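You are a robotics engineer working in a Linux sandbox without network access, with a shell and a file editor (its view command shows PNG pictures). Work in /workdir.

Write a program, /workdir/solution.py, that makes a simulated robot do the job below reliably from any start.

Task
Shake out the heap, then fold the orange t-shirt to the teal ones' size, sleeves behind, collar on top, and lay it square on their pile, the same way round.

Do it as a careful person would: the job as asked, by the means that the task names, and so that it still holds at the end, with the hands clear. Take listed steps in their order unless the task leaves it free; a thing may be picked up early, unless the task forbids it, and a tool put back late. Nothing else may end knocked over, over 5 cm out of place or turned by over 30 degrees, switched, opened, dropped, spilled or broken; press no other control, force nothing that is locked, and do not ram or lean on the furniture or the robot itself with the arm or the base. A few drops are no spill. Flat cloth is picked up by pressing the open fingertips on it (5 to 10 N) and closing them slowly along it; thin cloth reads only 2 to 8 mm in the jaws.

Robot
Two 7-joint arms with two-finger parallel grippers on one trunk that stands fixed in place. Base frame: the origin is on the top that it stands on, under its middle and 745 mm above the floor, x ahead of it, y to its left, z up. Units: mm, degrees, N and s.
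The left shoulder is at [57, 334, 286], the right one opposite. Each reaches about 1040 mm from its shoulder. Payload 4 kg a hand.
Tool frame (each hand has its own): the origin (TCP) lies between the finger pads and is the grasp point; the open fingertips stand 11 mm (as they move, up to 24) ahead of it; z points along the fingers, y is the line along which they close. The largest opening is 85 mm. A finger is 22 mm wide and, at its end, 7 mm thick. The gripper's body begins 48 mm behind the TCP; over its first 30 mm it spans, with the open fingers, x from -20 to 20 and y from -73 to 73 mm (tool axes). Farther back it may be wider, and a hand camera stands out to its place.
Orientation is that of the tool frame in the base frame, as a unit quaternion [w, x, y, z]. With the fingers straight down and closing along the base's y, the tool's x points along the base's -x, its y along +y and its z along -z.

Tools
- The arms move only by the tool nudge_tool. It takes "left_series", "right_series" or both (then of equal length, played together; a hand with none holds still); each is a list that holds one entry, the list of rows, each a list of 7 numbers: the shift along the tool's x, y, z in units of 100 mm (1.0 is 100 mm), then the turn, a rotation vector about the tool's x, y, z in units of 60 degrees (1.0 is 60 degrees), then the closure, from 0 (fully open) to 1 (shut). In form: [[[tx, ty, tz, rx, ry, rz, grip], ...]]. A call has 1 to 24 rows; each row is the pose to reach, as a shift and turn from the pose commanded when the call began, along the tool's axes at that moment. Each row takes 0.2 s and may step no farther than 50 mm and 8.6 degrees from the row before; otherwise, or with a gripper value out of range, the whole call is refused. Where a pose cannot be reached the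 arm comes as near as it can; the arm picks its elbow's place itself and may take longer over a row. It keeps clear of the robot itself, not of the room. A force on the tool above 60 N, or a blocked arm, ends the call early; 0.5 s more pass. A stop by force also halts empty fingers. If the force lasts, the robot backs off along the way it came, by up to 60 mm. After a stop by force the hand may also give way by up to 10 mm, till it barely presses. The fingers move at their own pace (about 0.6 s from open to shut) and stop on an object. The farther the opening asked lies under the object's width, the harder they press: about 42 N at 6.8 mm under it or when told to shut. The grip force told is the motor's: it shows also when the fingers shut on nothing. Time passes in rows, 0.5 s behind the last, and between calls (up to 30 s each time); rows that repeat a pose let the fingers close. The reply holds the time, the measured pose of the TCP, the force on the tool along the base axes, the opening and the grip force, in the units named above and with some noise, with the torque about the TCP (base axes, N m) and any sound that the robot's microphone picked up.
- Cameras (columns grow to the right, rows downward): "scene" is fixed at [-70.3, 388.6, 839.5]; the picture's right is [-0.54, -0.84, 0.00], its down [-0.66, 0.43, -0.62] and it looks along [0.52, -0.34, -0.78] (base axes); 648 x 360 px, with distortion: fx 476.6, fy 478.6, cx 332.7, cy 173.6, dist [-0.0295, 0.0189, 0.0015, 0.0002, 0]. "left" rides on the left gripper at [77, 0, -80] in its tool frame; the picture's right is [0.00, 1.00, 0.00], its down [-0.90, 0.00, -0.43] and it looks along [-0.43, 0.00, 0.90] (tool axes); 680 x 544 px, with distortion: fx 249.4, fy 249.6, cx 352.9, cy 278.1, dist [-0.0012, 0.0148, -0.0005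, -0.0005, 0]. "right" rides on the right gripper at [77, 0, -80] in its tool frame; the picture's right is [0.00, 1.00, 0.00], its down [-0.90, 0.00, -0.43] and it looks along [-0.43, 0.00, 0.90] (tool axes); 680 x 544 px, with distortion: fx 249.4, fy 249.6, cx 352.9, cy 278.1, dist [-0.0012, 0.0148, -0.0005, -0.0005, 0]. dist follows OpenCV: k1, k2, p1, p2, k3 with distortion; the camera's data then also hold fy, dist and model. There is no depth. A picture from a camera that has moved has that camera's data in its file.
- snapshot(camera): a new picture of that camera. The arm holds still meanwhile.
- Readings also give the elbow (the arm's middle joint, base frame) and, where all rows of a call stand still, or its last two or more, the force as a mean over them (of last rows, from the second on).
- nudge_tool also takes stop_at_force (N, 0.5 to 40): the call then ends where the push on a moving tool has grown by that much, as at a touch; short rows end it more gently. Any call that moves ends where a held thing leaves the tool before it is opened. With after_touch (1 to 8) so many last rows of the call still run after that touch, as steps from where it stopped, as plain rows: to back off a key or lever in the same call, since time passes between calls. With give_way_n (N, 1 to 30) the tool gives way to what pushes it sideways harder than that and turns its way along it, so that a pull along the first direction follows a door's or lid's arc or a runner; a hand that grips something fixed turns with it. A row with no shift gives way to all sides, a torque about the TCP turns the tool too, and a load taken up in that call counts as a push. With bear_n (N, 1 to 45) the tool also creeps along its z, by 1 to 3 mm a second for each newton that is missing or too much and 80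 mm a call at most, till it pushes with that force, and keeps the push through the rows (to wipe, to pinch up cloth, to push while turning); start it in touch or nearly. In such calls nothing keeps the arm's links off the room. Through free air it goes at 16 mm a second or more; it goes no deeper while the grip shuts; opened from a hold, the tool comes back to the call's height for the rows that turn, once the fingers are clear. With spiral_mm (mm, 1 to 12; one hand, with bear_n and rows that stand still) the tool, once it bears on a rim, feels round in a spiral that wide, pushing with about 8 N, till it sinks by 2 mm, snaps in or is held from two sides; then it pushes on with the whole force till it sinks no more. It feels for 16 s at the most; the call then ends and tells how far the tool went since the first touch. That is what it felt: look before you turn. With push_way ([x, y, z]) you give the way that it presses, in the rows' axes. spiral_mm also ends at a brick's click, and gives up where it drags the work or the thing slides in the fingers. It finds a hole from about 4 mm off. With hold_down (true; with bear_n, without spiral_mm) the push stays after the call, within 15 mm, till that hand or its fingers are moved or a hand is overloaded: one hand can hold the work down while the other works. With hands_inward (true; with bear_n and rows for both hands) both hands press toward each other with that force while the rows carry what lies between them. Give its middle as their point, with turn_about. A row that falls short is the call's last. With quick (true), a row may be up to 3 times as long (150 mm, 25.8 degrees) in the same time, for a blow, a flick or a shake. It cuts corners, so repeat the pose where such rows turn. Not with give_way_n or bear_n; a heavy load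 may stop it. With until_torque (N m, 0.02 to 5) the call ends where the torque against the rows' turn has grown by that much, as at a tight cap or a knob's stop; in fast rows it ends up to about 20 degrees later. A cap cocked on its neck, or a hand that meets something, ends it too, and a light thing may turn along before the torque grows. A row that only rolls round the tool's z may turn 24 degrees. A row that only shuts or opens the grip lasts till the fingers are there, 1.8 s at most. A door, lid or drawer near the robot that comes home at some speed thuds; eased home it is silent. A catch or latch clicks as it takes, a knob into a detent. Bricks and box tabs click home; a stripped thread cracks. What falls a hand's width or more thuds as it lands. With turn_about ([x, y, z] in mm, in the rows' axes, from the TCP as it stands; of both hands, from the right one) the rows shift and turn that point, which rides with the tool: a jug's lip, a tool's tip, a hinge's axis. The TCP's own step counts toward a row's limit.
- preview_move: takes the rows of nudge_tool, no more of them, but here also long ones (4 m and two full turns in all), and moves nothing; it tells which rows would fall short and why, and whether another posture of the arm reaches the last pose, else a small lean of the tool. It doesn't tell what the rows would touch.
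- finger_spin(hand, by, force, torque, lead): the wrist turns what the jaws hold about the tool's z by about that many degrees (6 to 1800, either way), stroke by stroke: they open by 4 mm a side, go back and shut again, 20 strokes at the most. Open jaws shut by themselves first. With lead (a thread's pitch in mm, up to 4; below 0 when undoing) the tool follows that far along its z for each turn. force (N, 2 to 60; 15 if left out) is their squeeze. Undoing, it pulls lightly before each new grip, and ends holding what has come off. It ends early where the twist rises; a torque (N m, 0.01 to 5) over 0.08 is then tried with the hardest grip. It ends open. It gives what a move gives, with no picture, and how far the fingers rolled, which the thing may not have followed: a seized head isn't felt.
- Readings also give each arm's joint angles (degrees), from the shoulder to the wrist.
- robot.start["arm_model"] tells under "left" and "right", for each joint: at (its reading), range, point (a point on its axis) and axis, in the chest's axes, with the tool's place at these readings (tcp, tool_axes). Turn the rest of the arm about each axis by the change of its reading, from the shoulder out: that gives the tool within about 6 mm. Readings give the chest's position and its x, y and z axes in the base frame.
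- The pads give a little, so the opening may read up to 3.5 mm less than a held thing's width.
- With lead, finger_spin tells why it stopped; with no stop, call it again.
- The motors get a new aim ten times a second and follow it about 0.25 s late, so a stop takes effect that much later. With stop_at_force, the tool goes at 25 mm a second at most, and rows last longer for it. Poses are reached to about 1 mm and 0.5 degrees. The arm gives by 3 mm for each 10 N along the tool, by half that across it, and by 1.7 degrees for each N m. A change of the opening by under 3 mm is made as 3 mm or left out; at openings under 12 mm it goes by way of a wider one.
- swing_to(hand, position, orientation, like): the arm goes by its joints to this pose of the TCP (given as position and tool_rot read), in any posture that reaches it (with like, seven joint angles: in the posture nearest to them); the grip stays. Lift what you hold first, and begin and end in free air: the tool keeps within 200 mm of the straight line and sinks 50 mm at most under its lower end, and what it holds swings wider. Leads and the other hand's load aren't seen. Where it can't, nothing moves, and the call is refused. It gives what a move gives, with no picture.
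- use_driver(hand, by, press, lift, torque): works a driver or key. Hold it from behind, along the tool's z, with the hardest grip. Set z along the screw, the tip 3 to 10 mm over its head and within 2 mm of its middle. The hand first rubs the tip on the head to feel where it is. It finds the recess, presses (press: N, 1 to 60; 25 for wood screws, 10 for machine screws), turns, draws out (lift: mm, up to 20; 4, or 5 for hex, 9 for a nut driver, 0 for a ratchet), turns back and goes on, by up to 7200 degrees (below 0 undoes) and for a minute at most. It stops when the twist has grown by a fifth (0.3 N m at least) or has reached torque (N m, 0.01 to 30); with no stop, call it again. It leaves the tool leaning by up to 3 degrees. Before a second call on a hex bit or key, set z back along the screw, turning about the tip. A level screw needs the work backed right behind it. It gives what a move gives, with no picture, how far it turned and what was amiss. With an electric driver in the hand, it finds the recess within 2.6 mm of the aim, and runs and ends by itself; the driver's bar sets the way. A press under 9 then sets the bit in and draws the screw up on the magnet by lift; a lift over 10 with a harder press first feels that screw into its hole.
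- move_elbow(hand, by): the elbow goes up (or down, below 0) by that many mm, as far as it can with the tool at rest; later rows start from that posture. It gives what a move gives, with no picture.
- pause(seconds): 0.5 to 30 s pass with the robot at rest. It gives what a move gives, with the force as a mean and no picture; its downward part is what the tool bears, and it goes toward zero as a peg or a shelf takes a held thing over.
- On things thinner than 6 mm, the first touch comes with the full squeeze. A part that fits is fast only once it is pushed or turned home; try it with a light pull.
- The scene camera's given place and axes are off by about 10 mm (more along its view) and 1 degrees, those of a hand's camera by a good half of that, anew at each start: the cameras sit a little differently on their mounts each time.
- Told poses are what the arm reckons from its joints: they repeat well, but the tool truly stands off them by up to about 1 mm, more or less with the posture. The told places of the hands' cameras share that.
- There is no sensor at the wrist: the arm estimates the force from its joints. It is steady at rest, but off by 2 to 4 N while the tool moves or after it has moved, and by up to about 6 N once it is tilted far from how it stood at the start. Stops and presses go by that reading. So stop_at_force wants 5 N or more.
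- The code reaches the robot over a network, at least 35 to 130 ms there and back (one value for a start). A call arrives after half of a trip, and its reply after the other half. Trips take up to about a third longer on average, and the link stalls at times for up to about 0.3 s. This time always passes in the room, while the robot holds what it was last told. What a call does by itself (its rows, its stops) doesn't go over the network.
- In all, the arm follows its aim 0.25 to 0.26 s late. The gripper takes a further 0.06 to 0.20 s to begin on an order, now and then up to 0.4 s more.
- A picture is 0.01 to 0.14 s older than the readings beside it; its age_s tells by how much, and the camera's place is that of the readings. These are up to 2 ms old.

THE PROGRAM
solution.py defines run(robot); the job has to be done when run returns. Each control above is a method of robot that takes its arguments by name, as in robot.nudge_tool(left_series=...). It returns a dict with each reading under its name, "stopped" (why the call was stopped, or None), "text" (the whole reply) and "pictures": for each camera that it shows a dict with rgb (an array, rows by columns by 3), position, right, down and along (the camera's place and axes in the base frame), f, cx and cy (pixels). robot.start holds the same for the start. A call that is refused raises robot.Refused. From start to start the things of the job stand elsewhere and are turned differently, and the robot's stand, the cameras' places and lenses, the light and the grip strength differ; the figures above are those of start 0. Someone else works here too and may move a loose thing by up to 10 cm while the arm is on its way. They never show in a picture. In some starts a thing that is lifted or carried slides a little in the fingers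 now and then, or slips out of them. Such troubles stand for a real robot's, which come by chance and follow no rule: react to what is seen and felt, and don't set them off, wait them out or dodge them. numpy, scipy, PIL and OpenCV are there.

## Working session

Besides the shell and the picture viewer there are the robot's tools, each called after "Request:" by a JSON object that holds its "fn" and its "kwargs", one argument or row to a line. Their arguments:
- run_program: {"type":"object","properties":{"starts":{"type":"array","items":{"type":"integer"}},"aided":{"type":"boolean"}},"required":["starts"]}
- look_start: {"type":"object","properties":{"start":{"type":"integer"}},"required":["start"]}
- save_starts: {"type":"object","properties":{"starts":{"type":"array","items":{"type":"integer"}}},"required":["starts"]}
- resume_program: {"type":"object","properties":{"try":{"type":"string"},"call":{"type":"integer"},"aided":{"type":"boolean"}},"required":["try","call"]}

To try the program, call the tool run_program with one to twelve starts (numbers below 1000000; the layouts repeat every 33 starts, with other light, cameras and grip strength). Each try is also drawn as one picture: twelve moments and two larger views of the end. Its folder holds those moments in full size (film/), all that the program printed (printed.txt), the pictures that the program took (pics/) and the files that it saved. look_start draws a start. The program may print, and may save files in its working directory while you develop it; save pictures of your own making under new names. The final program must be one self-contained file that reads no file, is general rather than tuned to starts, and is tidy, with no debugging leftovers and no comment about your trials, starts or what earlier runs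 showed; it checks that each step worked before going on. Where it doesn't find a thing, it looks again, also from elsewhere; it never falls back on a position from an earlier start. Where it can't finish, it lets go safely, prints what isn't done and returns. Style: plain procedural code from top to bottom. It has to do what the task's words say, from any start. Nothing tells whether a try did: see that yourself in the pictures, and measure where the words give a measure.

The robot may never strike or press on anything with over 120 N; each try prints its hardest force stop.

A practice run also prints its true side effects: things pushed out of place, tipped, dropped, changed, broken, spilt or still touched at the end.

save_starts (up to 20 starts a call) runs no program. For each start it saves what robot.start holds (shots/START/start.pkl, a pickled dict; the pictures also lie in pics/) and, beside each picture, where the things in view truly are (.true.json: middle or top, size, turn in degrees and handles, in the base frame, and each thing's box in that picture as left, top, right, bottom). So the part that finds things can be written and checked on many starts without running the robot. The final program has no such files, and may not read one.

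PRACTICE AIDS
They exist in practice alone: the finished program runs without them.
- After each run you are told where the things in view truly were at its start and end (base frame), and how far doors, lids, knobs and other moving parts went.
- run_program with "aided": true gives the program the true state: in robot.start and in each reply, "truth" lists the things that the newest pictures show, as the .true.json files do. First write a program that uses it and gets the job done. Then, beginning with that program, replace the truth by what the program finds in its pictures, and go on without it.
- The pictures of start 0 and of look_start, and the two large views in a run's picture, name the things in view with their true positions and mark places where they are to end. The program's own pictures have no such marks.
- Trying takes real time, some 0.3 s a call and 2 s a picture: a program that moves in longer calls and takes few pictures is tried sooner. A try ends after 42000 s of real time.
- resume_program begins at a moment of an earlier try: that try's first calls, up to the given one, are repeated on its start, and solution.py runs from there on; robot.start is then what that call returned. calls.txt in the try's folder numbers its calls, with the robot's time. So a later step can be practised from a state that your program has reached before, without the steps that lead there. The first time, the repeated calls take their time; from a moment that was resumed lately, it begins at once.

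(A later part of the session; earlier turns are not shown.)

View /workdir/pics/m0.png

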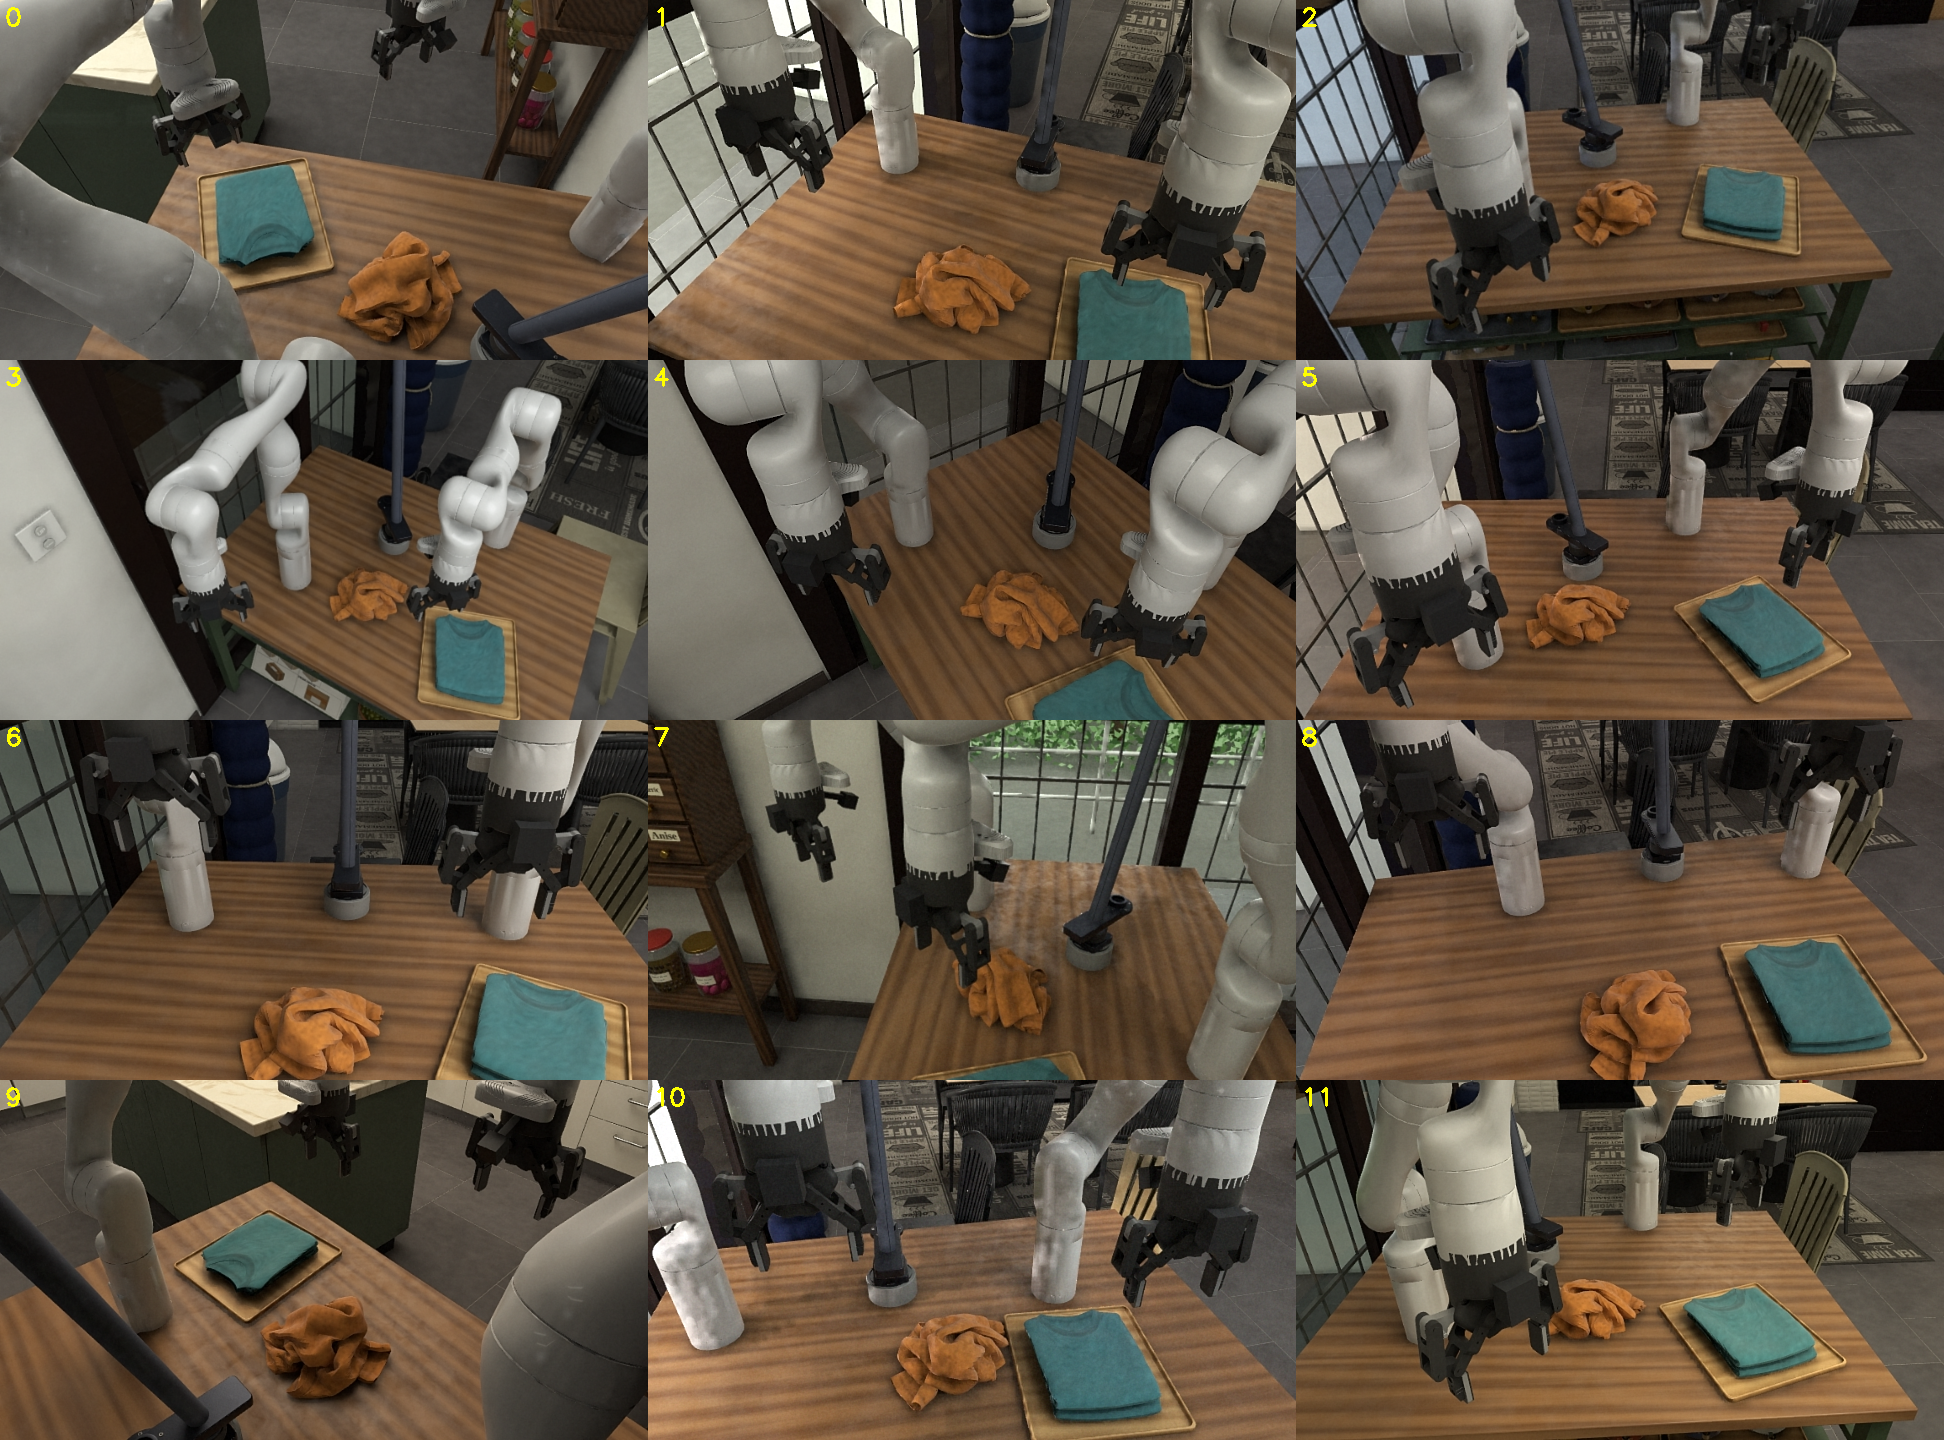

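View /workdir/pics/m1.png

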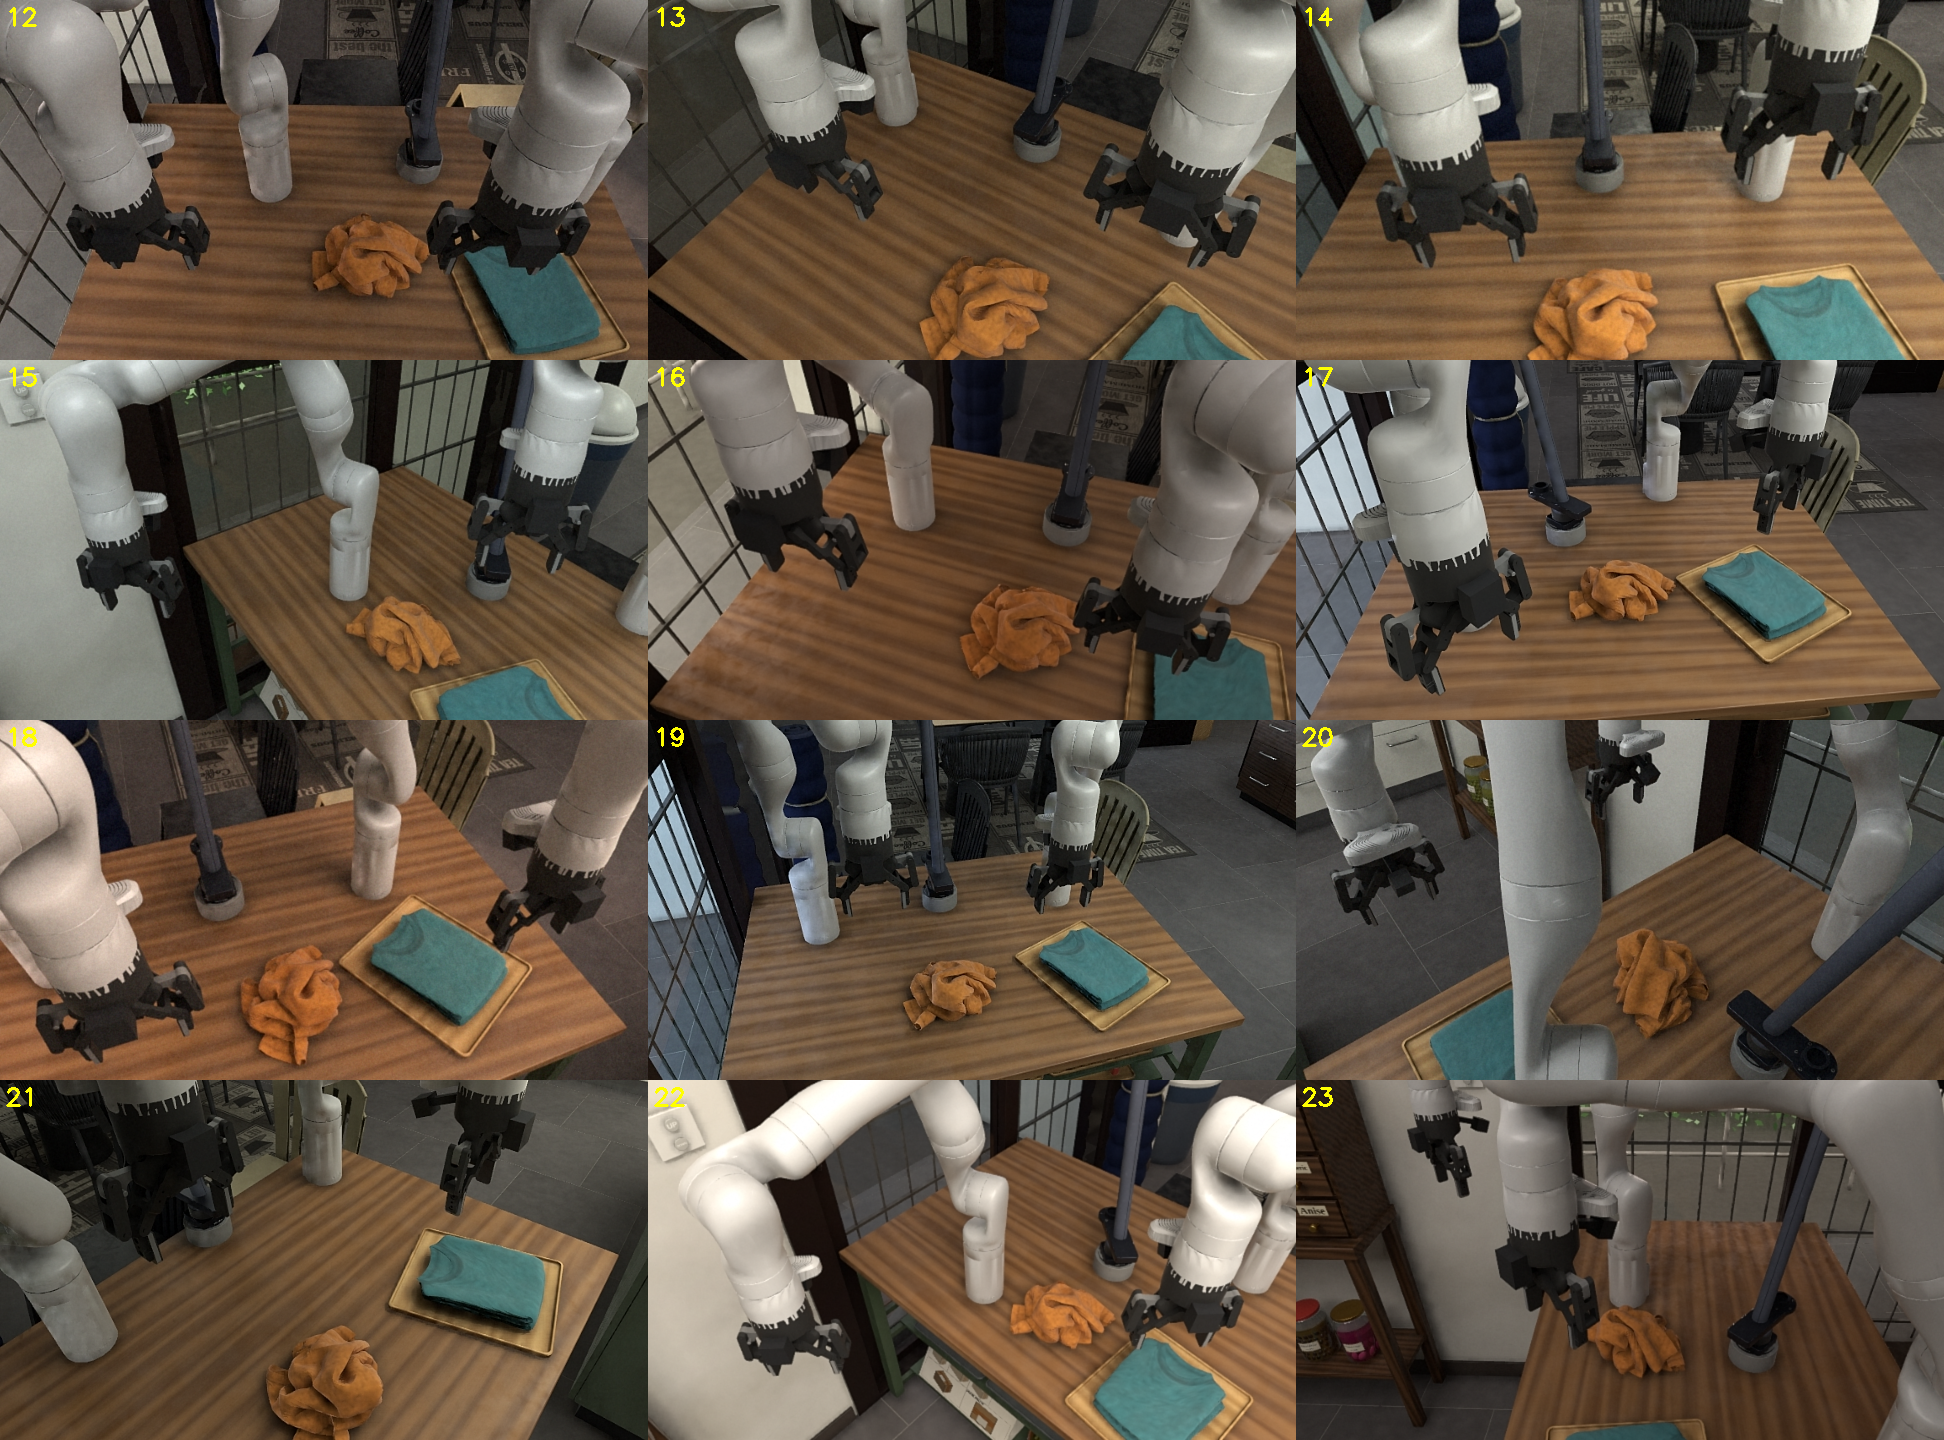

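```bash
cd /workdir; python3 -c "
import json,pickle
for i in range(35):
    t={}
    for c in ['scene','left','right']:
        for th in json.load(open(f'shots/{i}/pics/000_{c}.true.json'))['things']:
            t[(th['name'],tuple(th['centre']))]=th
    d=pickle.load(open(f'shots/{i}/start.pkl','rb'))
    p=d['pictures']['scene']
    print(i,p['position'],p['along'],p['f'],p['rgb'].shape,d['chest position'],d['left_position'],d['right_position'], d['pictures']['left']['f'])
    for th in t.values():
        print('    ',th['name'],th['centre'],th.get('size'),th.get('yaw'),th.get('top_z'),th.get('lies_open'),th.get('foot_top_z'))
"
```

```text
0 [-70.3 388.6 839.5] [ 0.5225 -0.3385 -0.7826] 476.6 (360, 648, 3) [-0.1, 0.2, 285.8] [468.9, 274.5, 268.0] [446.5, -109.4, 283.3] 249.4
     orange t-shirt [182.0, 73.0, 31.0] None None 100.0 0.21 None
     folded teal t-shirt [468.0, 211.0, 36.0] [189.0, 229.0, 21.0] 71.0 None None [26.0, 47.0]
     folded teal t-shirt [474.0, 220.0, 15.0] [189.0, 229.0, 21.0] 69.0 None None [3.0, 27.0]
     linen tray [471.0, 215.0, 6.0] [250.0, 290.0, 12.0] 70.0 None None [0.0, 12.0]
1 [854.9 170.7 702.8] [-0.7277 -0.2744 -0.6286] 476.6 (360, 648, 3) [0.1, 0.0, 285.8] [483.1, 249.8, 295.6] [491.1, -233.2, 317.5] 249.4
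     orange t-shirt [367.0, -41.0, 31.0] None None 100.0 0.21 None
     folded teal t-shirt [352.0, 251.0, 36.0] [189.0, 229.0, 21.0] 97.0 None None [26.0, 47.0]
     folded teal t-shirt [350.0, 256.0, 15.0] [189.0, 229.0, 21.0] 94.0 None None [3.0, 27.0]
     linen tray [353.0, 257.0, 6.0] [250.0, 290.0, 12.0] 95.0 None None [0.0, 12.0]
     balcony door left sash [262.0, -591.0, 362.0] None None None None None
2 [ 761.9 -778.2  695.2] [-0.5179  0.6496 -0.5566] 476.6 (360, 648, 3) [0.0, -0.1, 285.9] [459.2, -18.2, 371.3] [443.1, -608.1, 300.9] 249.4
     orange t-shirt [200.0, -153.0, 31.0] None None 101.0 0.21 None
     folded teal t-shirt [412.0, 49.0, 36.0] [189.0, 229.0, 21.0] 25.0 None None [26.0, 47.0]
     folded teal t-shirt [419.0, 49.0, 15.0] [189.0, 229.0, 21.0] 22.0 None None [3.0, 27.0]
     linen tray [417.0, 50.0, 6.0] [250.0, 290.0, 12.0] 24.0 None None [0.0, 12.0]
3 [ 927.7 -443.3 1162.4] [-0.644   0.1621 -0.7477] 476.6 (360, 648, 3) [-0.1, 0.2, 285.6] [450.6, -88.1, 319.4] [380.9, -530.7, 345.0] 249.4
     orange t-shirt [185.0, -140.0, 31.0] None None 101.0 0.22 None
     folded teal t-shirt [431.0, 57.0, 36.0] [189.0, 229.0, 21.0] 65.0 None None [26.0, 47.0]
     folded teal t-shirt [434.0, 63.0, 15.0] [189.0, 229.0, 21.0] 63.0 None None [3.0, 27.0]
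     linen tray [435.0, 61.0, 6.0] [250.0, 290.0, 12.0] 64.0 None None [0.0, 12.0]
4 [788.7 -23.  841.8] [-0.6649 -0.1212 -0.737 ] 476.6 (360, 648, 3) [0.1, 0.1, 285.9] [444.6, 116.6, 271.5] [467.3, -278.3, 342.9] 249.4
     orange t-shirt [237.0, -49.0, 31.0] None None 100.0 0.21 None
     folded teal t-shirt [450.0, 133.0, 36.0] [189.0, 229.0, 21.0] 35.0 None None [26.0, 47.0]
     folded teal t-shirt [461.0, 140.0, 15.0] [189.0, 229.0, 21.0] 32.0 None None [3.0, 27.0]
     linen tray [455.0, 135.0, 6.0] [250.0, 290.0, 12.0] 33.0 None None [0.0, 12.0]
5 [ 760.1 -608.9  740.7] [-0.5743  0.5872 -0.5704] 476.6 (360, 648, 3) [-0.1, 0.0, 285.8] [543.4, -1.4, 299.3] [385.6, -494.1, 352.4] 249.4
     orange t-shirt [133.0, -128.0, 31.0] None None 100.0 0.21 None
     folded teal t-shirt [434.0, 108.0, 36.0] [189.0, 229.0, 21.0] 73.0 None None [26.0, 47.0]
     folded teal t-shirt [440.0, 118.0, 15.0] [189.0, 229.0, 21.0] 70.0 None None [3.0, 27.0]
     linen tray [436.0, 113.0, 6.0] [250.0, 290.0, 12.0] 72.0 None None [0.0, 12.0]
6 [872.4  13.8 578.1] [-0.8452 -0.0413 -0.5328] 476.6 (360, 648, 3) [-0.0, -0.0, 285.9] [421.7, 182.9, 281.6] [417.9, -192.3, 356.0] 249.4
     orange t-shirt [373.0, -40.0, 31.0] None None 100.0 0.21 None
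     folded teal t-shirt [368.0, 299.0, 36.0] [189.0, 229.0, 21.0] 68.0 None None [26.0, 47.0]
     folded teal t-shirt [374.0, 302.0, 15.0] [189.0, 229.0, 21.0] 65.0 None None [3.0, 27.0]
     linen tray [371.0, 303.0, 6.0] [250.0, 290.0, 12.0] 67.0 None None [0.0, 12.0]
     balcony door left sash [212.0, -591.0, 362.0] None None None None None
7 [702.4 450.  697.8] [-0.5271 -0.637  -0.5625] 476.6 (360, 648, 3) [0.0, -0.0, 285.7] [451.6, 85.7, 306.3] [464.2, -283.0, 282.4] 249.4
     orange t-shirt [228.0, -39.0, 31.0] None None 101.0 0.21 None
     folded teal t-shirt [414.0, 187.0, 36.0] [189.0, 229.0, 21.0] 62.0 None None [26.0, 47.0]
     folded teal t-shirt [415.0, 191.0, 15.0] [189.0, 229.0, 21.0] 59.0 None None [3.0, 27.0]
     linen tray [417.0, 191.0, 6.0] [250.0, 290.0, 12.0] 61.0 None None [0.0, 12.0]
8 [ 920.6 -259.8  638.5] [-0.793   0.1574 -0.5885] 476.6 (360, 648, 3) [0.0, -0.0, 285.8] [454.8, 67.5, 371.8] [375.4, -392.0, 329.9] 249.4
     orange t-shirt [430.0, -153.0, 31.0] None None 101.0 0.21 None
     folded teal t-shirt [437.0, 144.0, 36.0] [189.0, 229.0, 21.0] 86.0 None None [26.0, 47.0]
     balcony door left sash [312.0, -741.0, 362.0] None None None None None
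     folded teal t-shirt [439.0, 156.0, 15.0] [189.0, 229.0, 21.0] 84.0 None None [3.0, 27.0]
     linen tray [439.0, 149.0, 6.0] [250.0, 290.0, 12.0] 85.0 None None [0.0, 12.0]
9 [-107.8 -405.4  719. ] [ 0.5177  0.5603 -0.6466] 476.6 (360, 648, 3) [-0.1, -0.1, 286.0] [415.0, 198.5, 262.6] [434.4, -151.0, 350.6] 249.4
     orange t-shirt [252.0, 31.0, 31.0] None None 101.0 0.21 None
     folded teal t-shirt [316.0, 309.0, 36.0] [189.0, 229.0, 21.0] 98.0 None None [26.0, 47.0]
     folded teal t-shirt [314.0, 313.0, 15.0] [189.0, 229.0, 21.0] 95.0 None None [3.0, 27.0]
     linen tray [316.0, 314.0, 6.0] [250.0, 290.0, 12.0] 96.0 None None [0.0, 12.0]
10 [827.7  22.5 624.8] [-0.8239  0.1789 -0.5377] 476.6 (360, 648, 3) [-0.0, 0.2, 285.9] [445.8, 311.0, 290.8] [369.2, -72.3, 339.3] 249.4
     orange t-shirt [217.0, 94.0, 31.0] None None 101.0 0.21 None
     folded teal t-shirt [280.0, 311.0, 36.0] [189.0, 229.0, 21.0] 86.0 None None [26.0, 47.0]
     folded teal t-shirt [282.0, 323.0, 15.0] [189.0, 229.0, 21.0] 84.0 None None [3.0, 27.0]
     linen tray [282.0, 316.0, 6.0] [250.0, 290.0, 12.0] 85.0 None None [0.0, 12.0]
11 [ 881.5 -652.2  614.1] [-0.5916  0.6519 -0.4744] 476.6 (360, 648, 3) [0.1, -0.1, 285.9] [543.2, -7.9, 298.4] [528.0, -443.3, 265.5] 249.4
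     orange t-shirt [268.0, -88.0, 31.0] None None 100.0 0.22 None
     folded teal t-shirt [542.0, 69.0, 36.0] [189.0, 229.0, 21.0] 64.0 None None [26.0, 47.0]
     folded teal t-shirt [544.0, 74.0, 15.0] [189.0, 229.0, 21.0] 61.0 None None [3.0, 27.0]
     linen tray [545.0, 73.0, 6.0] [250.0, 290.0, 12.0] 63.0 None None [0.0, 12.0]
12 [ 714.5 -206.2  813. ] [-0.6509 -0.0031 -0.7592] 476.6 (360, 648, 3) [0.0, -0.0, 285.7] [458.9, -26.1, 371.4] [423.7, -414.9, 309.4] 249.4
     orange t-shirt [245.0, -120.0, 31.0] None None 100.0 0.21 None
     balcony door left sash [212.0, -741.0, 362.0] None None None None None
     folded teal t-shirt [307.0, 165.0, 36.0] [189.0, 229.0, 21.0] 105.0 None None [26.0, 47.0]
     folded teal t-shirt [304.0, 167.0, 15.0] [189.0, 229.0, 21.0] 102.0 None None [3.0, 27.0]
     linen tray [306.0, 170.0, 6.0] [250.0, 290.0, 12.0] 104.0 None None [0.0, 12.0]
13 [675.5 255.1 751.6] [-0.5667 -0.3083 -0.764 ] 476.6 (360, 648, 3) [-0.0, -0.0, 286.0] [371.2, 271.1, 351.0] [449.7, -96.0, 275.4] 249.4
     orange t-shirt [385.0, 89.0, 31.0] None None 100.0 0.21 None
     folded teal t-shirt [360.0, 405.0, 36.0] [189.0, 229.0, 21.0] 70.0 None None [26.0, 47.0]
     folded teal t-shirt [365.0, 409.0, 15.0] [189.0, 229.0, 21.0] 67.0 None None [3.0, 27.0]
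     linen tray [363.0, 409.0, 6.0] [250.0, 290.0, 12.0] 69.0 None None [0.0, 12.0]
14 [ 8.035e+02 -5.000e-01  6.475e+02] [-0.7696  0.0593 -0.6357] 476.6 (360, 648, 3) [0.1, 0.2, 285.8] [416.1, 195.3, 335.1] [437.5, -141.3, 263.0] 249.4
     orange t-shirt [360.0, -17.0, 31.0] None None 101.0 0.21 None
     folded teal t-shirt [436.0, 309.0, 36.0] [189.0, 229.0, 21.0] 96.0 None None [26.0, 47.0]
     folded teal t-shirt [434.0, 314.0, 15.0] [189.0, 229.0, 21.0] 94.0 None None [3.0, 27.0]
     linen tray [437.0, 314.0, 6.0] [250.0, 290.0, 12.0] 95.0 None None [0.0, 12.0]
15 [ 914.3 -251.4  778.3] [-0.7898 -0.1162 -0.6023] 476.6 (360, 648, 3) [0.3, -0.1, 285.8] [369.5, -70.5, 371.2] [436.7, -612.2, 262.8] 249.4
     orange t-shirt [202.0, -194.0, 31.0] None None 100.0 0.21 None
     folded teal t-shirt [385.0, 0.0, 36.0] [189.0, 229.0, 21.0] 26.0 None None [26.0, 47.0]
     folded teal t-shirt [392.0, 1.0, 15.0] [189.0, 229.0, 21.0] 24.0 None None [3.0, 27.0]
     linen tray [390.0, 2.0, 6.0] [250.0, 290.0, 12.0] 25.0 None None [0.0, 12.0]
16 [765.2  25.3 745.9] [-0.6741 -0.2029 -0.7102] 476.6 (360, 648, 3) [-0.0, 0.2, 285.7] [444.7, 116.9, 270.7] [480.4, -254.2, 321.6] 249.4
     orange t-shirt [283.0, -30.0, 31.0] None None 101.0 0.21 None
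     folded teal t-shirt [317.0, 281.0, 36.0] [189.0, 229.0, 21.0] 90.0 None None [26.0, 47.0]
     folded teal t-shirt [318.0, 290.0, 15.0] [189.0, 229.0, 21.0] 87.0 None None [3.0, 27.0]
     linen tray [318.0, 286.0, 6.0] [250.0, 290.0, 12.0] 89.0 None None [0.0, 12.0]
17 [ 769.  -678.7  697.7] [-0.532   0.6343 -0.5609] 476.6 (360, 648, 3) [0.1, 0.0, 285.7] [542.3, -34.5, 300.3] [430.2, -521.4, 321.5] 249.4
     orange t-shirt [261.0, -87.0, 31.0] None None 100.0 0.21 None
     folded teal t-shirt [491.0, 97.0, 36.0] [189.0, 229.0, 21.0] 73.0 None None [26.0, 47.0]
     folded teal t-shirt [498.0, 107.0, 15.0] [189.0, 229.0, 21.0] 70.0 None None [3.0, 27.0]
     linen tray [494.0, 101.0, 6.0] [250.0, 290.0, 12.0] 71.0 None None [0.0, 12.0]
18 [749.8 -17.3 770.5] [-0.6354  0.2367 -0.735 ] 476.6 (360, 648, 3) [-0.1, -0.0, 285.8] [458.2, 366.6, 278.3] [441.8, -128.3, 292.0] 249.4
     orange t-shirt [286.0, 80.0, 31.0] None None 100.0 0.21 None
     folded teal t-shirt [309.0, 351.0, 36.0] [189.0, 229.0, 21.0] 119.0 None None [26.0, 47.0]
     folded teal t-shirt [307.0, 362.0, 15.0] [189.0, 229.0, 21.0] 116.0 None None [3.0, 27.0]
     linen tray [308.0, 356.0, 6.0] [250.0, 290.0, 12.0] 118.0 None None [0.0, 12.0]
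19 [1089.  -199.6  818.7] [-0.7845  0.2094 -0.5837] 476.6 (360, 648, 3) [0.0, 0.0, 286.0] [430.5, 161.2, 274.1] [420.2, -187.2, 326.0] 249.4
     orange t-shirt [358.0, -44.0, 31.0] None None 101.0 0.21 None
     folded teal t-shirt [369.0, 293.0, 36.0] [189.0, 229.0, 21.0] 113.0 None None [26.0, 47.0]
     folded teal t-shirt [367.0, 301.0, 15.0] [189.0, 229.0, 21.0] 110.0 None None [3.0, 27.0]
     linen tray [368.0, 298.0, 6.0] [250.0, 290.0, 12.0] 111.0 None None [0.0, 12.0]
20 [-172.5  470.4  795.6] [ 0.5634 -0.4741 -0.6766] 476.6 (360, 648, 3) [0.1, -0.1, 286.1] [454.1, 374.9, 267.7] [455.6, -59.3, 271.8] 249.4
     orange t-shirt [236.0, 29.0, 31.0] None None 100.0 0.21 None
     folded teal t-shirt [276.0, 345.0, 36.0] [189.0, 229.0, 21.0] 90.0 None None [26.0, 47.0]
     folded teal t-shirt [277.0, 354.0, 15.0] [189.0, 229.0, 21.0] 87.0 None None [3.0, 27.0]
     linen tray [277.0, 350.0, 6.0] [250.0, 290.0, 12.0] 89.0 None None [0.0, 12.0]
21 [ 713.2 -466.1  677.8] [-0.4502  0.5777 -0.6809] 476.6 (360, 648, 3) [-0.0, -0.0, 285.7] [539.6, 63.8, 301.6] [375.9, -264.6, 370.3] 249.4
     orange t-shirt [456.0, -146.0, 31.0] None None 100.0 0.21 None
     folded teal t-shirt [546.0, 201.0, 36.0] [189.0, 229.0, 21.0] 105.0 None None [26.0, 47.0]
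     folded teal t-shirt [544.0, 203.0, 15.0] [189.0, 229.0, 21.0] 103.0 None None [3.0, 27.0]
     linen tray [546.0, 206.0, 6.0] [250.0, 290.0, 12.0] 104.0 None None [0.0, 12.0]
     balcony door left sash [361.0, -691.0, 362.0] None None None None None
22 [ 849.7 -349.3  876. ] [-0.7264  0.019  -0.687 ] 476.6 (360, 648, 3) [0.2, -0.0, 285.8] [452.4, -82.0, 322.2] [436.3, -610.8, 264.6] 249.4
     orange t-shirt [159.0, -158.0, 31.0] None None 101.0 0.22 None
     folded teal t-shirt [371.0, 1.0, 36.0] [189.0, 229.0, 21.0] 40.0 None None [26.0, 47.0]
     folded teal t-shirt [382.0, 9.0, 15.0] [189.0, 229.0, 21.0] 37.0 None None [3.0, 27.0]
     linen tray [376.0, 3.0, 6.0] [250.0, 290.0, 12.0] 39.0 None None [0.0, 12.0]
23 [692.3 350.6 762.5] [-0.5564 -0.6043 -0.5703] 476.6 (360, 648, 3) [-0.1, -0.1, 285.7] [458.9, -32.2, 371.9] [364.3, -511.0, 355.4] 249.4
     orange t-shirt [166.0, -194.0, 31.0] None None 101.0 0.22 None
     folded teal t-shirt [396.0, 33.0, 36.0] [189.0, 229.0, 21.0] 51.0 None None [26.0, 47.0]
     folded teal t-shirt [398.0, 38.0, 15.0] [189.0, 229.0, 21.0] 49.0 None None [3.0, 27.0]
     linen tray [400.0, 37.0, 6.0] [250.0, 290.0, 12.0] 50.0 None None [0.0, 12.0]
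24 [808.2 151.7 691.2] [-0.6691 -0.3157 -0.6728] 476.6 (360, 648, 3) [-0.1, 0.0, 285.7] [425.1, 175.4, 315.7] [482.0, -251.4, 291.4] 249.4
     orange t-shirt [422.0, -30.0, 31.0] None None 101.0 0.21 None
     folded teal t-shirt [384.0, 276.0, 36.0] [189.0, 229.0, 21.0] 103.0 None None [26.0, 47.0]
     folded teal t-shirt [382.0, 278.0, 15.0] [189.0, 229.0, 21.0] 101.0 None None [3.0, 27.0]
     linen tray [384.0, 281.0, 6.0] [250.0, 290.0, 12.0] 102.0 None None [0.0, 12.0]
     balcony door left sash [262.0, -591.0, 362.0] None None None None None
25 [1031.9 -109.9  711. ] [-0.8593 -0.0092 -0.5114] 476.6 (360, 648, 3) [0.1, -0.1, 285.9] [434.5, 150.5, 356.1] [528.1, -365.7, 295.0] 249.4
     orange t-shirt [250.0, -95.0, 31.0] None None 100.0 0.21 None
     folded teal t-shirt [465.0, 171.0, 36.0] [189.0, 229.0, 21.0] 44.0 None None [26.0, 47.0]
     folded teal t-shirt [473.0, 177.0, 15.0] [189.0, 229.0, 21.0] 41.0 None None [3.0, 27.0]
     linen tray [470.0, 174.0, 6.0] [250.0, 290.0, 12.0] 43.0 None None [0.0, 12.0]
26 [899.5 -91.1 557.1] [-0.8745  0.0128 -0.4848] 476.6 (360, 648, 3) [-0.0, -0.1, 285.6] [450.5, 90.8, 298.4] [481.8, -250.5, 292.3] 249.4
     orange t-shirt [334.0, -103.0, 31.0] None None 101.0 0.22 None
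     folded teal t-shirt [318.0, 275.0, 36.0] [189.0, 229.0, 21.0] 119.0 None None [26.0, 47.0]
     folded teal t-shirt [316.0, 287.0, 15.0] [189.0, 229.0, 21.0] 116.0 None None [3.0, 27.0]
     linen tray [317.0, 280.0, 6.0] [250.0, 290.0, 12.0] 117.0 None None [0.0, 12.0]
27 [678.5 113.  819.7] [-0.5665 -0.127  -0.8142] 414.2 (360, 648, 3) [-0.0, -0.1, 285.9] [475.6, 263.2, 262.5] [430.6, -160.9, 280.7] 249.4
     orange t-shirt [297.0, 41.0, 31.0] None None 101.0 0.21 None
     folded teal t-shirt [305.0, 338.0, 36.0] [189.0, 229.0, 21.0] 69.0 None None [26.0, 47.0]
     folded teal t-shirt [310.0, 342.0, 15.0] [189.0, 229.0, 21.0] 67.0 None None [3.0, 27.0]
     linen tray [307.0, 342.0, 6.0] [250.0, 290.0, 12.0] 68.0 None None [0.0, 12.0]
28 [964.4 -36.8 594.5] [-0.8179 -0.2472 -0.5195] 476.6 (360, 648, 3) [-0.1, 0.0, 285.6] [457.3, 49.4, 371.7] [522.7, -463.2, 284.6] 249.4
     orange t-shirt [393.0, -122.0, 31.0] None None 100.0 0.21 None
     balcony door left sash [262.0, -691.0, 362.0] None None None None None
     folded teal t-shirt [377.0, 199.0, 36.0] [189.0, 229.0, 21.0] 109.0 None None [26.0, 47.0]
     folded teal t-shirt [375.0, 204.0, 15.0] [189.0, 229.0, 21.0] 106.0 None None [3.0, 27.0]
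     linen tray [377.0, 204.0, 6.0] [250.0, 290.0, 12.0] 107.0 None None [0.0, 12.0]
29 [1148.3 -425.3  882.8] [-0.7513  0.2948 -0.5905] 476.6 (360, 648, 3) [-0.2, 0.1, 285.7] [355.8, 122.1, 371.0] [520.5, -366.6, 293.9] 249.4
     orange t-shirt [397.0, -99.0, 31.0] None None 100.0 0.22 None
     folded teal t-shirt [406.0, 273.0, 36.0] [189.0, 229.0, 21.0] 101.0 None None [26.0, 47.0]
     balcony door left sash [262.0, -641.0, 362.0] None None None None None
     folded teal t-shirt [404.0, 275.0, 15.0] [189.0, 229.0, 21.0] 99.0 None None [3.0, 27.0]
     linen tray [406.0, 278.0, 6.0] [250.0, 290.0, 12.0] 100.0 None None [0.0, 12.0]
30 [763.3  23.7 722.1] [-0.6853  0.208  -0.6979] 476.6 (360, 648, 3) [-0.0, -0.1, 285.5] [424.1, 340.1, 355.4] [372.0, -57.1, 345.2] 249.4
     orange t-shirt [315.0, 13.0, 31.0] None None 100.0 0.21 None
     folded teal t-shirt [374.0, 383.0, 36.0] [189.0, 229.0, 21.0] 83.0 None None [26.0, 47.0]
     folded teal t-shirt [377.0, 398.0, 15.0] [189.0, 229.0, 21.0] 80.0 None None [3.0, 27.0]
     linen tray [376.0, 388.0, 6.0] [250.0, 290.0, 12.0] 82.0 None None [0.0, 12.0]
31 [948.1 249.9 642.1] [-0.8427 -0.1284 -0.5228] 476.6 (360, 648, 3) [0.0, 0.0, 285.7] [531.2, 412.6, 263.1] [447.4, -106.2, 277.0] 249.4
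     orange t-shirt [320.0, 101.0, 31.0] None None 101.0 0.21 None
     folded teal t-shirt [314.0, 346.0, 36.0] [189.0, 229.0, 21.0] 98.0 None None [26.0, 47.0]
     folded teal t-shirt [312.0, 349.0, 15.0] [189.0, 229.0, 21.0] 95.0 None None [3.0, 27.0]
     linen tray [314.0, 351.0, 6.0] [250.0, 290.0, 12.0] 97.0 None None [0.0, 12.0]
32 [983.7  62.  653.4] [-0.8817  0.0786 -0.4652] 476.6 (360, 648, 3) [-0.0, 0.0, 285.8] [428.9, 333.4, 295.2] [449.2, -95.9, 292.4] 249.4
     orange t-shirt [186.0, 88.0, 31.0] None None 101.0 0.22 None
     folded teal t-shirt [448.0, 272.0, 36.0] [189.0, 229.0, 21.0] 40.0 None None [26.0, 47.0]
     folded teal t-shirt [459.0, 280.0, 15.0] [189.0, 229.0, 21.0] 37.0 None None [3.0, 27.0]
     linen tray [453.0, 275.0, 6.0] [250.0, 290.0, 12.0] 38.0 None None [0.0, 12.0]
33 [919.6 231.7 622.9] [-0.8736 -0.1689 -0.4563] 476.6 (360, 648, 3) [0.0, 0.1, 285.7] [462.0, 287.4, 319.0] [372.5, -53.6, 321.2] 249.4
     orange t-shirt [182.0, 73.0, 31.0] None None 100.0 0.21 None
     folded teal t-shirt [468.0, 211.0, 36.0] [189.0, 229.0, 21.0] 71.0 None None [26.0, 47.0]
     folded teal t-shirt [474.0, 220.0, 15.0] [189.0, 229.0, 21.0] 69.0 None None [3.0, 27.0]
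     linen tray [471.0, 215.0, 6.0] [250.0, 290.0, 12.0] 70.0 None None [0.0, 12.0]
34 [-48.3 398.4 716.2] [ 0.5848 -0.5243 -0.619 ] 476.6 (360, 648, 3) [-0.2, 0.0, 285.7] [497.7, 218.5, 288.8] [417.5, -193.2, 352.9] 249.4
     orange t-shirt [367.0, -41.0, 31.0] None None 100.0 0.21 None
     folded teal t-shirt [352.0, 251.0, 36.0] [189.0, 229.0, 21.0] 97.0 None None [26.0, 47.0]
     folded teal t-shirt [350.0, 256.0, 15.0] [189.0, 229.0, 21.0] 94.0 None None [3.0, 27.0]
     linen tray [353.0, 257.0, 6.0] [250.0, 290.0, 12.0] 95.0 None None [0.0, 12.0]
     balcony door left sash [262.0, -591.0, 362.0] None None None None None
```

```bash
mkdir -p /workdir/dev; cd /workdir; cat > dev/util.py <<'EOF'
import cv2, json, pickle, numpy as np
def loadpic(path):
    p=json.load(open(path.replace('.png','.json')))
    for k in ['position','right','down','along','dist']: p[k]=np.array(p[k],float)
    p['rgb']=cv2.imread(path)[:,:,::-1].copy()
    return p
def project(p,P):
    d=np.asarray(P,float)-p['position']
    z=d@p['along']; z2=np.where(z>1,z,1)
    x=d@p['right']/z2; y=d@p['down']/z2
    k1,k2,p1,p2,k3=p['dist']; r=x*x+y*y
    s=1+k1*r+k2*r*r+k3*r**3
    u=(x*s+2*p1*x*y+p2*(r+2*x*x))*p['f']+p['cx']; v=(y*s+p1*(r+2*y*y)+2*p2*x*y)*p['fy']+p['cy']
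    bad=(z<=1)|(r>4)
    return np.stack([np.where(bad,-1e4,u),np.where(bad,-1e4,v)],-1)
def top(p,x0=-600,x1=900,y0=-800,y1=800,s=4,z=0):
    X,Y=np.meshgrid(np.arange(x1,x0,-s),np.arange(y1,y0,-s),indexing='ij')
    uv=project(p,np.stack([X,Y,np.full(X.shape,z)],-1)).astype(np.float32)
    return cv2.remap(p['rgb'],uv[...,0],uv[...,1],cv2.INTER_LINEAR)
def montage(ims,n):
    h=max(i.shape[0] for i in ims); w=max(i.shape[1] for i in ims)
    ims=[cv2.copyMakeBorder(i,0,h-i.shape[0],0,w-i.shape[1],0) for i in ims]
    while len(ims)%n: ims.append(np.zeros_like(ims[0]))
    return np.vstack([np.hstack(ims[r:r+n]) for r in range(0,len(ims),n)])
EOF
python3 -c "
import sys; sys.path.insert(0,'dev')
from util import *
ims=[]
for i in [0,33,2,3,5,11,15,17,19,22,25,29]:
    d=pickle.load(open(f'shots/{i}/start.pkl','rb'))
    im=top(d['pictures']['scene'])[:,:,::-1].copy()
    for x,y in [(0,0),(60,330),(60,-330)]: cv2.circle(im,((800-y)//4,(900-x)//4),12,(0,255,0),1)
    cv2.putText(im,str(i),(5,25),0,0.8,(0,255,255),2)
    ims.append(im)
cv2.imwrite('pics/tops.png',montage(ims,4))
for i in range(33):
    th=[t for t in json.load(open(f'shots/{i}/pics/000_scene.true.json'))['things'] if t['name'].startswith('orange')][0]
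    c=np.array(th['centre']); n=np.array(th['neck'])-c; a=np.arctan2(n[1],n[0]); R=np.array([[np.cos(a),np.sin(a),0],[-np.sin(a),np.cos(a),0],[0,0,1]])
    print(i,round(np.degrees(a)),np.round((np.array(th['own_corners'])-c*[1,1,0])@R.T).tolist())
"

```

```text
0 152 [[-34.0, 1.0, 8.0], [-13.0, -15.0, 1.0], [23.0, -101.0, 1.0], [10.0, 103.0, 2.0]]
1 -169 [[-33.0, 1.0, 8.0], [-12.0, -14.0, 1.0], [22.0, -101.0, 1.0], [12.0, 102.0, 2.0]]
2 164 [[-34.0, 1.0, 8.0], [-11.0, -15.0, 1.0], [23.0, -101.0, 1.0], [11.0, 103.0, 2.0]]
3 170 [[-34.0, 0.0, 8.0], [-13.0, -15.0, 1.0], [24.0, -101.0, 1.0], [9.0, 103.0, 2.0]]
4 157 [[-34.0, 0.0, 8.0], [-12.0, -16.0, 1.0], [25.0, -101.0, 1.0], [9.0, 102.0, 2.0]]
5 145 [[-34.0, 1.0, 8.0], [-12.0, -14.0, 1.0], [23.0, -102.0, 1.0], [11.0, 102.0, 2.0]]
6 -164 [[-34.0, 1.0, 8.0], [-12.0, -14.0, 1.0], [23.0, -101.0, 1.0], [11.0, 103.0, 2.0]]
7 159 [[-34.0, 1.0, 8.0], [-13.0, -15.0, 1.0], [23.0, -101.0, 1.0], [11.0, 103.0, 2.0]]
8 -140 [[-33.0, 1.0, 8.0], [-13.0, -15.0, 1.0], [23.0, -102.0, 1.0], [10.0, 103.0, 2.0]]
9 -166 [[-33.0, 2.0, 8.0], [-13.0, -14.0, 1.0], [22.0, -101.0, 1.0], [12.0, 103.0, 2.0]]
10 -160 [[-33.0, 2.0, 8.0], [-12.0, -14.0, 1.0], [22.0, -101.0, 1.0], [12.0, 103.0, 2.0]]
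11 134 [[-33.0, 0.0, 8.0], [-12.0, -15.0, 1.0], [24.0, -101.0, 1.0], [10.0, 103.0, 2.0]]
12 178 [[-34.0, 2.0, 8.0], [-12.0, -15.0, 1.0], [23.0, -101.0, 1.0], [11.0, 104.0, 2.0]]
13 -135 [[-34.0, 0.0, 8.0], [-12.0, -15.0, 1.0], [24.0, -102.0, 1.0], [11.0, 103.0, 2.0]]
14 -150 [[-33.0, 2.0, 8.0], [-12.0, -14.0, 1.0], [22.0, -101.0, 1.0], [12.0, 103.0, 2.0]]
15 146 [[-34.0, 1.0, 8.0], [-13.0, -15.0, 1.0], [22.0, -101.0, 1.0], [12.0, 103.0, 2.0]]
16 -151 [[-34.0, 1.0, 8.0], [-12.0, -15.0, 1.0], [23.0, -102.0, 1.0], [11.0, 103.0, 2.0]]
17 132 [[-33.0, 2.0, 8.0], [-12.0, -15.0, 1.0], [22.0, -102.0, 1.0], [12.0, 103.0, 2.0]]
18 -138 [[-34.0, -0.0, 8.0], [-12.0, -15.0, 1.0], [25.0, -102.0, 1.0], [10.0, 102.0, 2.0]]
19 -173 [[-33.0, 1.0, 8.0], [-12.0, -15.0, 1.0], [23.0, -102.0, 1.0], [12.0, 103.0, 2.0]]
20 -153 [[-34.0, 0.0, 8.0], [-12.0, -15.0, 1.0], [24.0, -102.0, 1.0], [10.0, 102.0, 2.0]]
21 -166 [[-34.0, 1.0, 8.0], [-13.0, -14.0, 1.0], [23.0, -101.0, 1.0], [11.0, 103.0, 2.0]]
22 164 [[-34.0, 1.0, 8.0], [-12.0, -15.0, 1.0], [23.0, -102.0, 1.0], [12.0, 103.0, 2.0]]
23 180 [[-34.0, 1.0, 8.0], [-12.0, -15.0, 1.0], [23.0, -101.0, 1.0], [11.0, 103.0, 2.0]]
24 -152 [[-34.0, 2.0, 8.0], [-12.0, -14.0, 1.0], [23.0, -101.0, 1.0], [12.0, 103.0, 2.0]]
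25 157 [[-34.0, 1.0, 8.0], [-13.0, -14.0, 1.0], [23.0, -101.0, 1.0], [11.0, 103.0, 2.0]]
26 -151 [[-34.0, 2.0, 8.0], [-12.0, -14.0, 1.0], [23.0, -101.0, 1.0], [12.0, 103.0, 2.0]]
27 -148 [[-34.0, 0.0, 8.0], [-12.0, -15.0, 1.0], [25.0, -102.0, 1.0], [9.0, 103.0, 2.0]]
28 -169 [[-34.0, 0.0, 8.0], [-12.0, -15.0, 1.0], [24.0, -101.0, 1.0], [11.0, 103.0, 2.0]]
29 -160 [[-34.0, 2.0, 8.0], [-13.0, -15.0, 1.0], [21.0, -101.0, 1.0], [13.0, 103.0, 2.0]]
30 -170 [[-33.0, 2.0, 8.0], [-12.0, -14.0, 1.0], [22.0, -101.0, 1.0], [13.0, 103.0, 2.0]]
31 180 [[-34.0, 1.0, 8.0], [-12.0, -14.0, 1.0], [22.0, -101.0, 1.0], [12.0, 103.0, 2.0]]
32 133 [[-35.0, 1.0, 8.0], [-12.0, -15.0, 1.0], [21.0, -101.0, 1.0], [12.0, 103.0, 2.0]]
```

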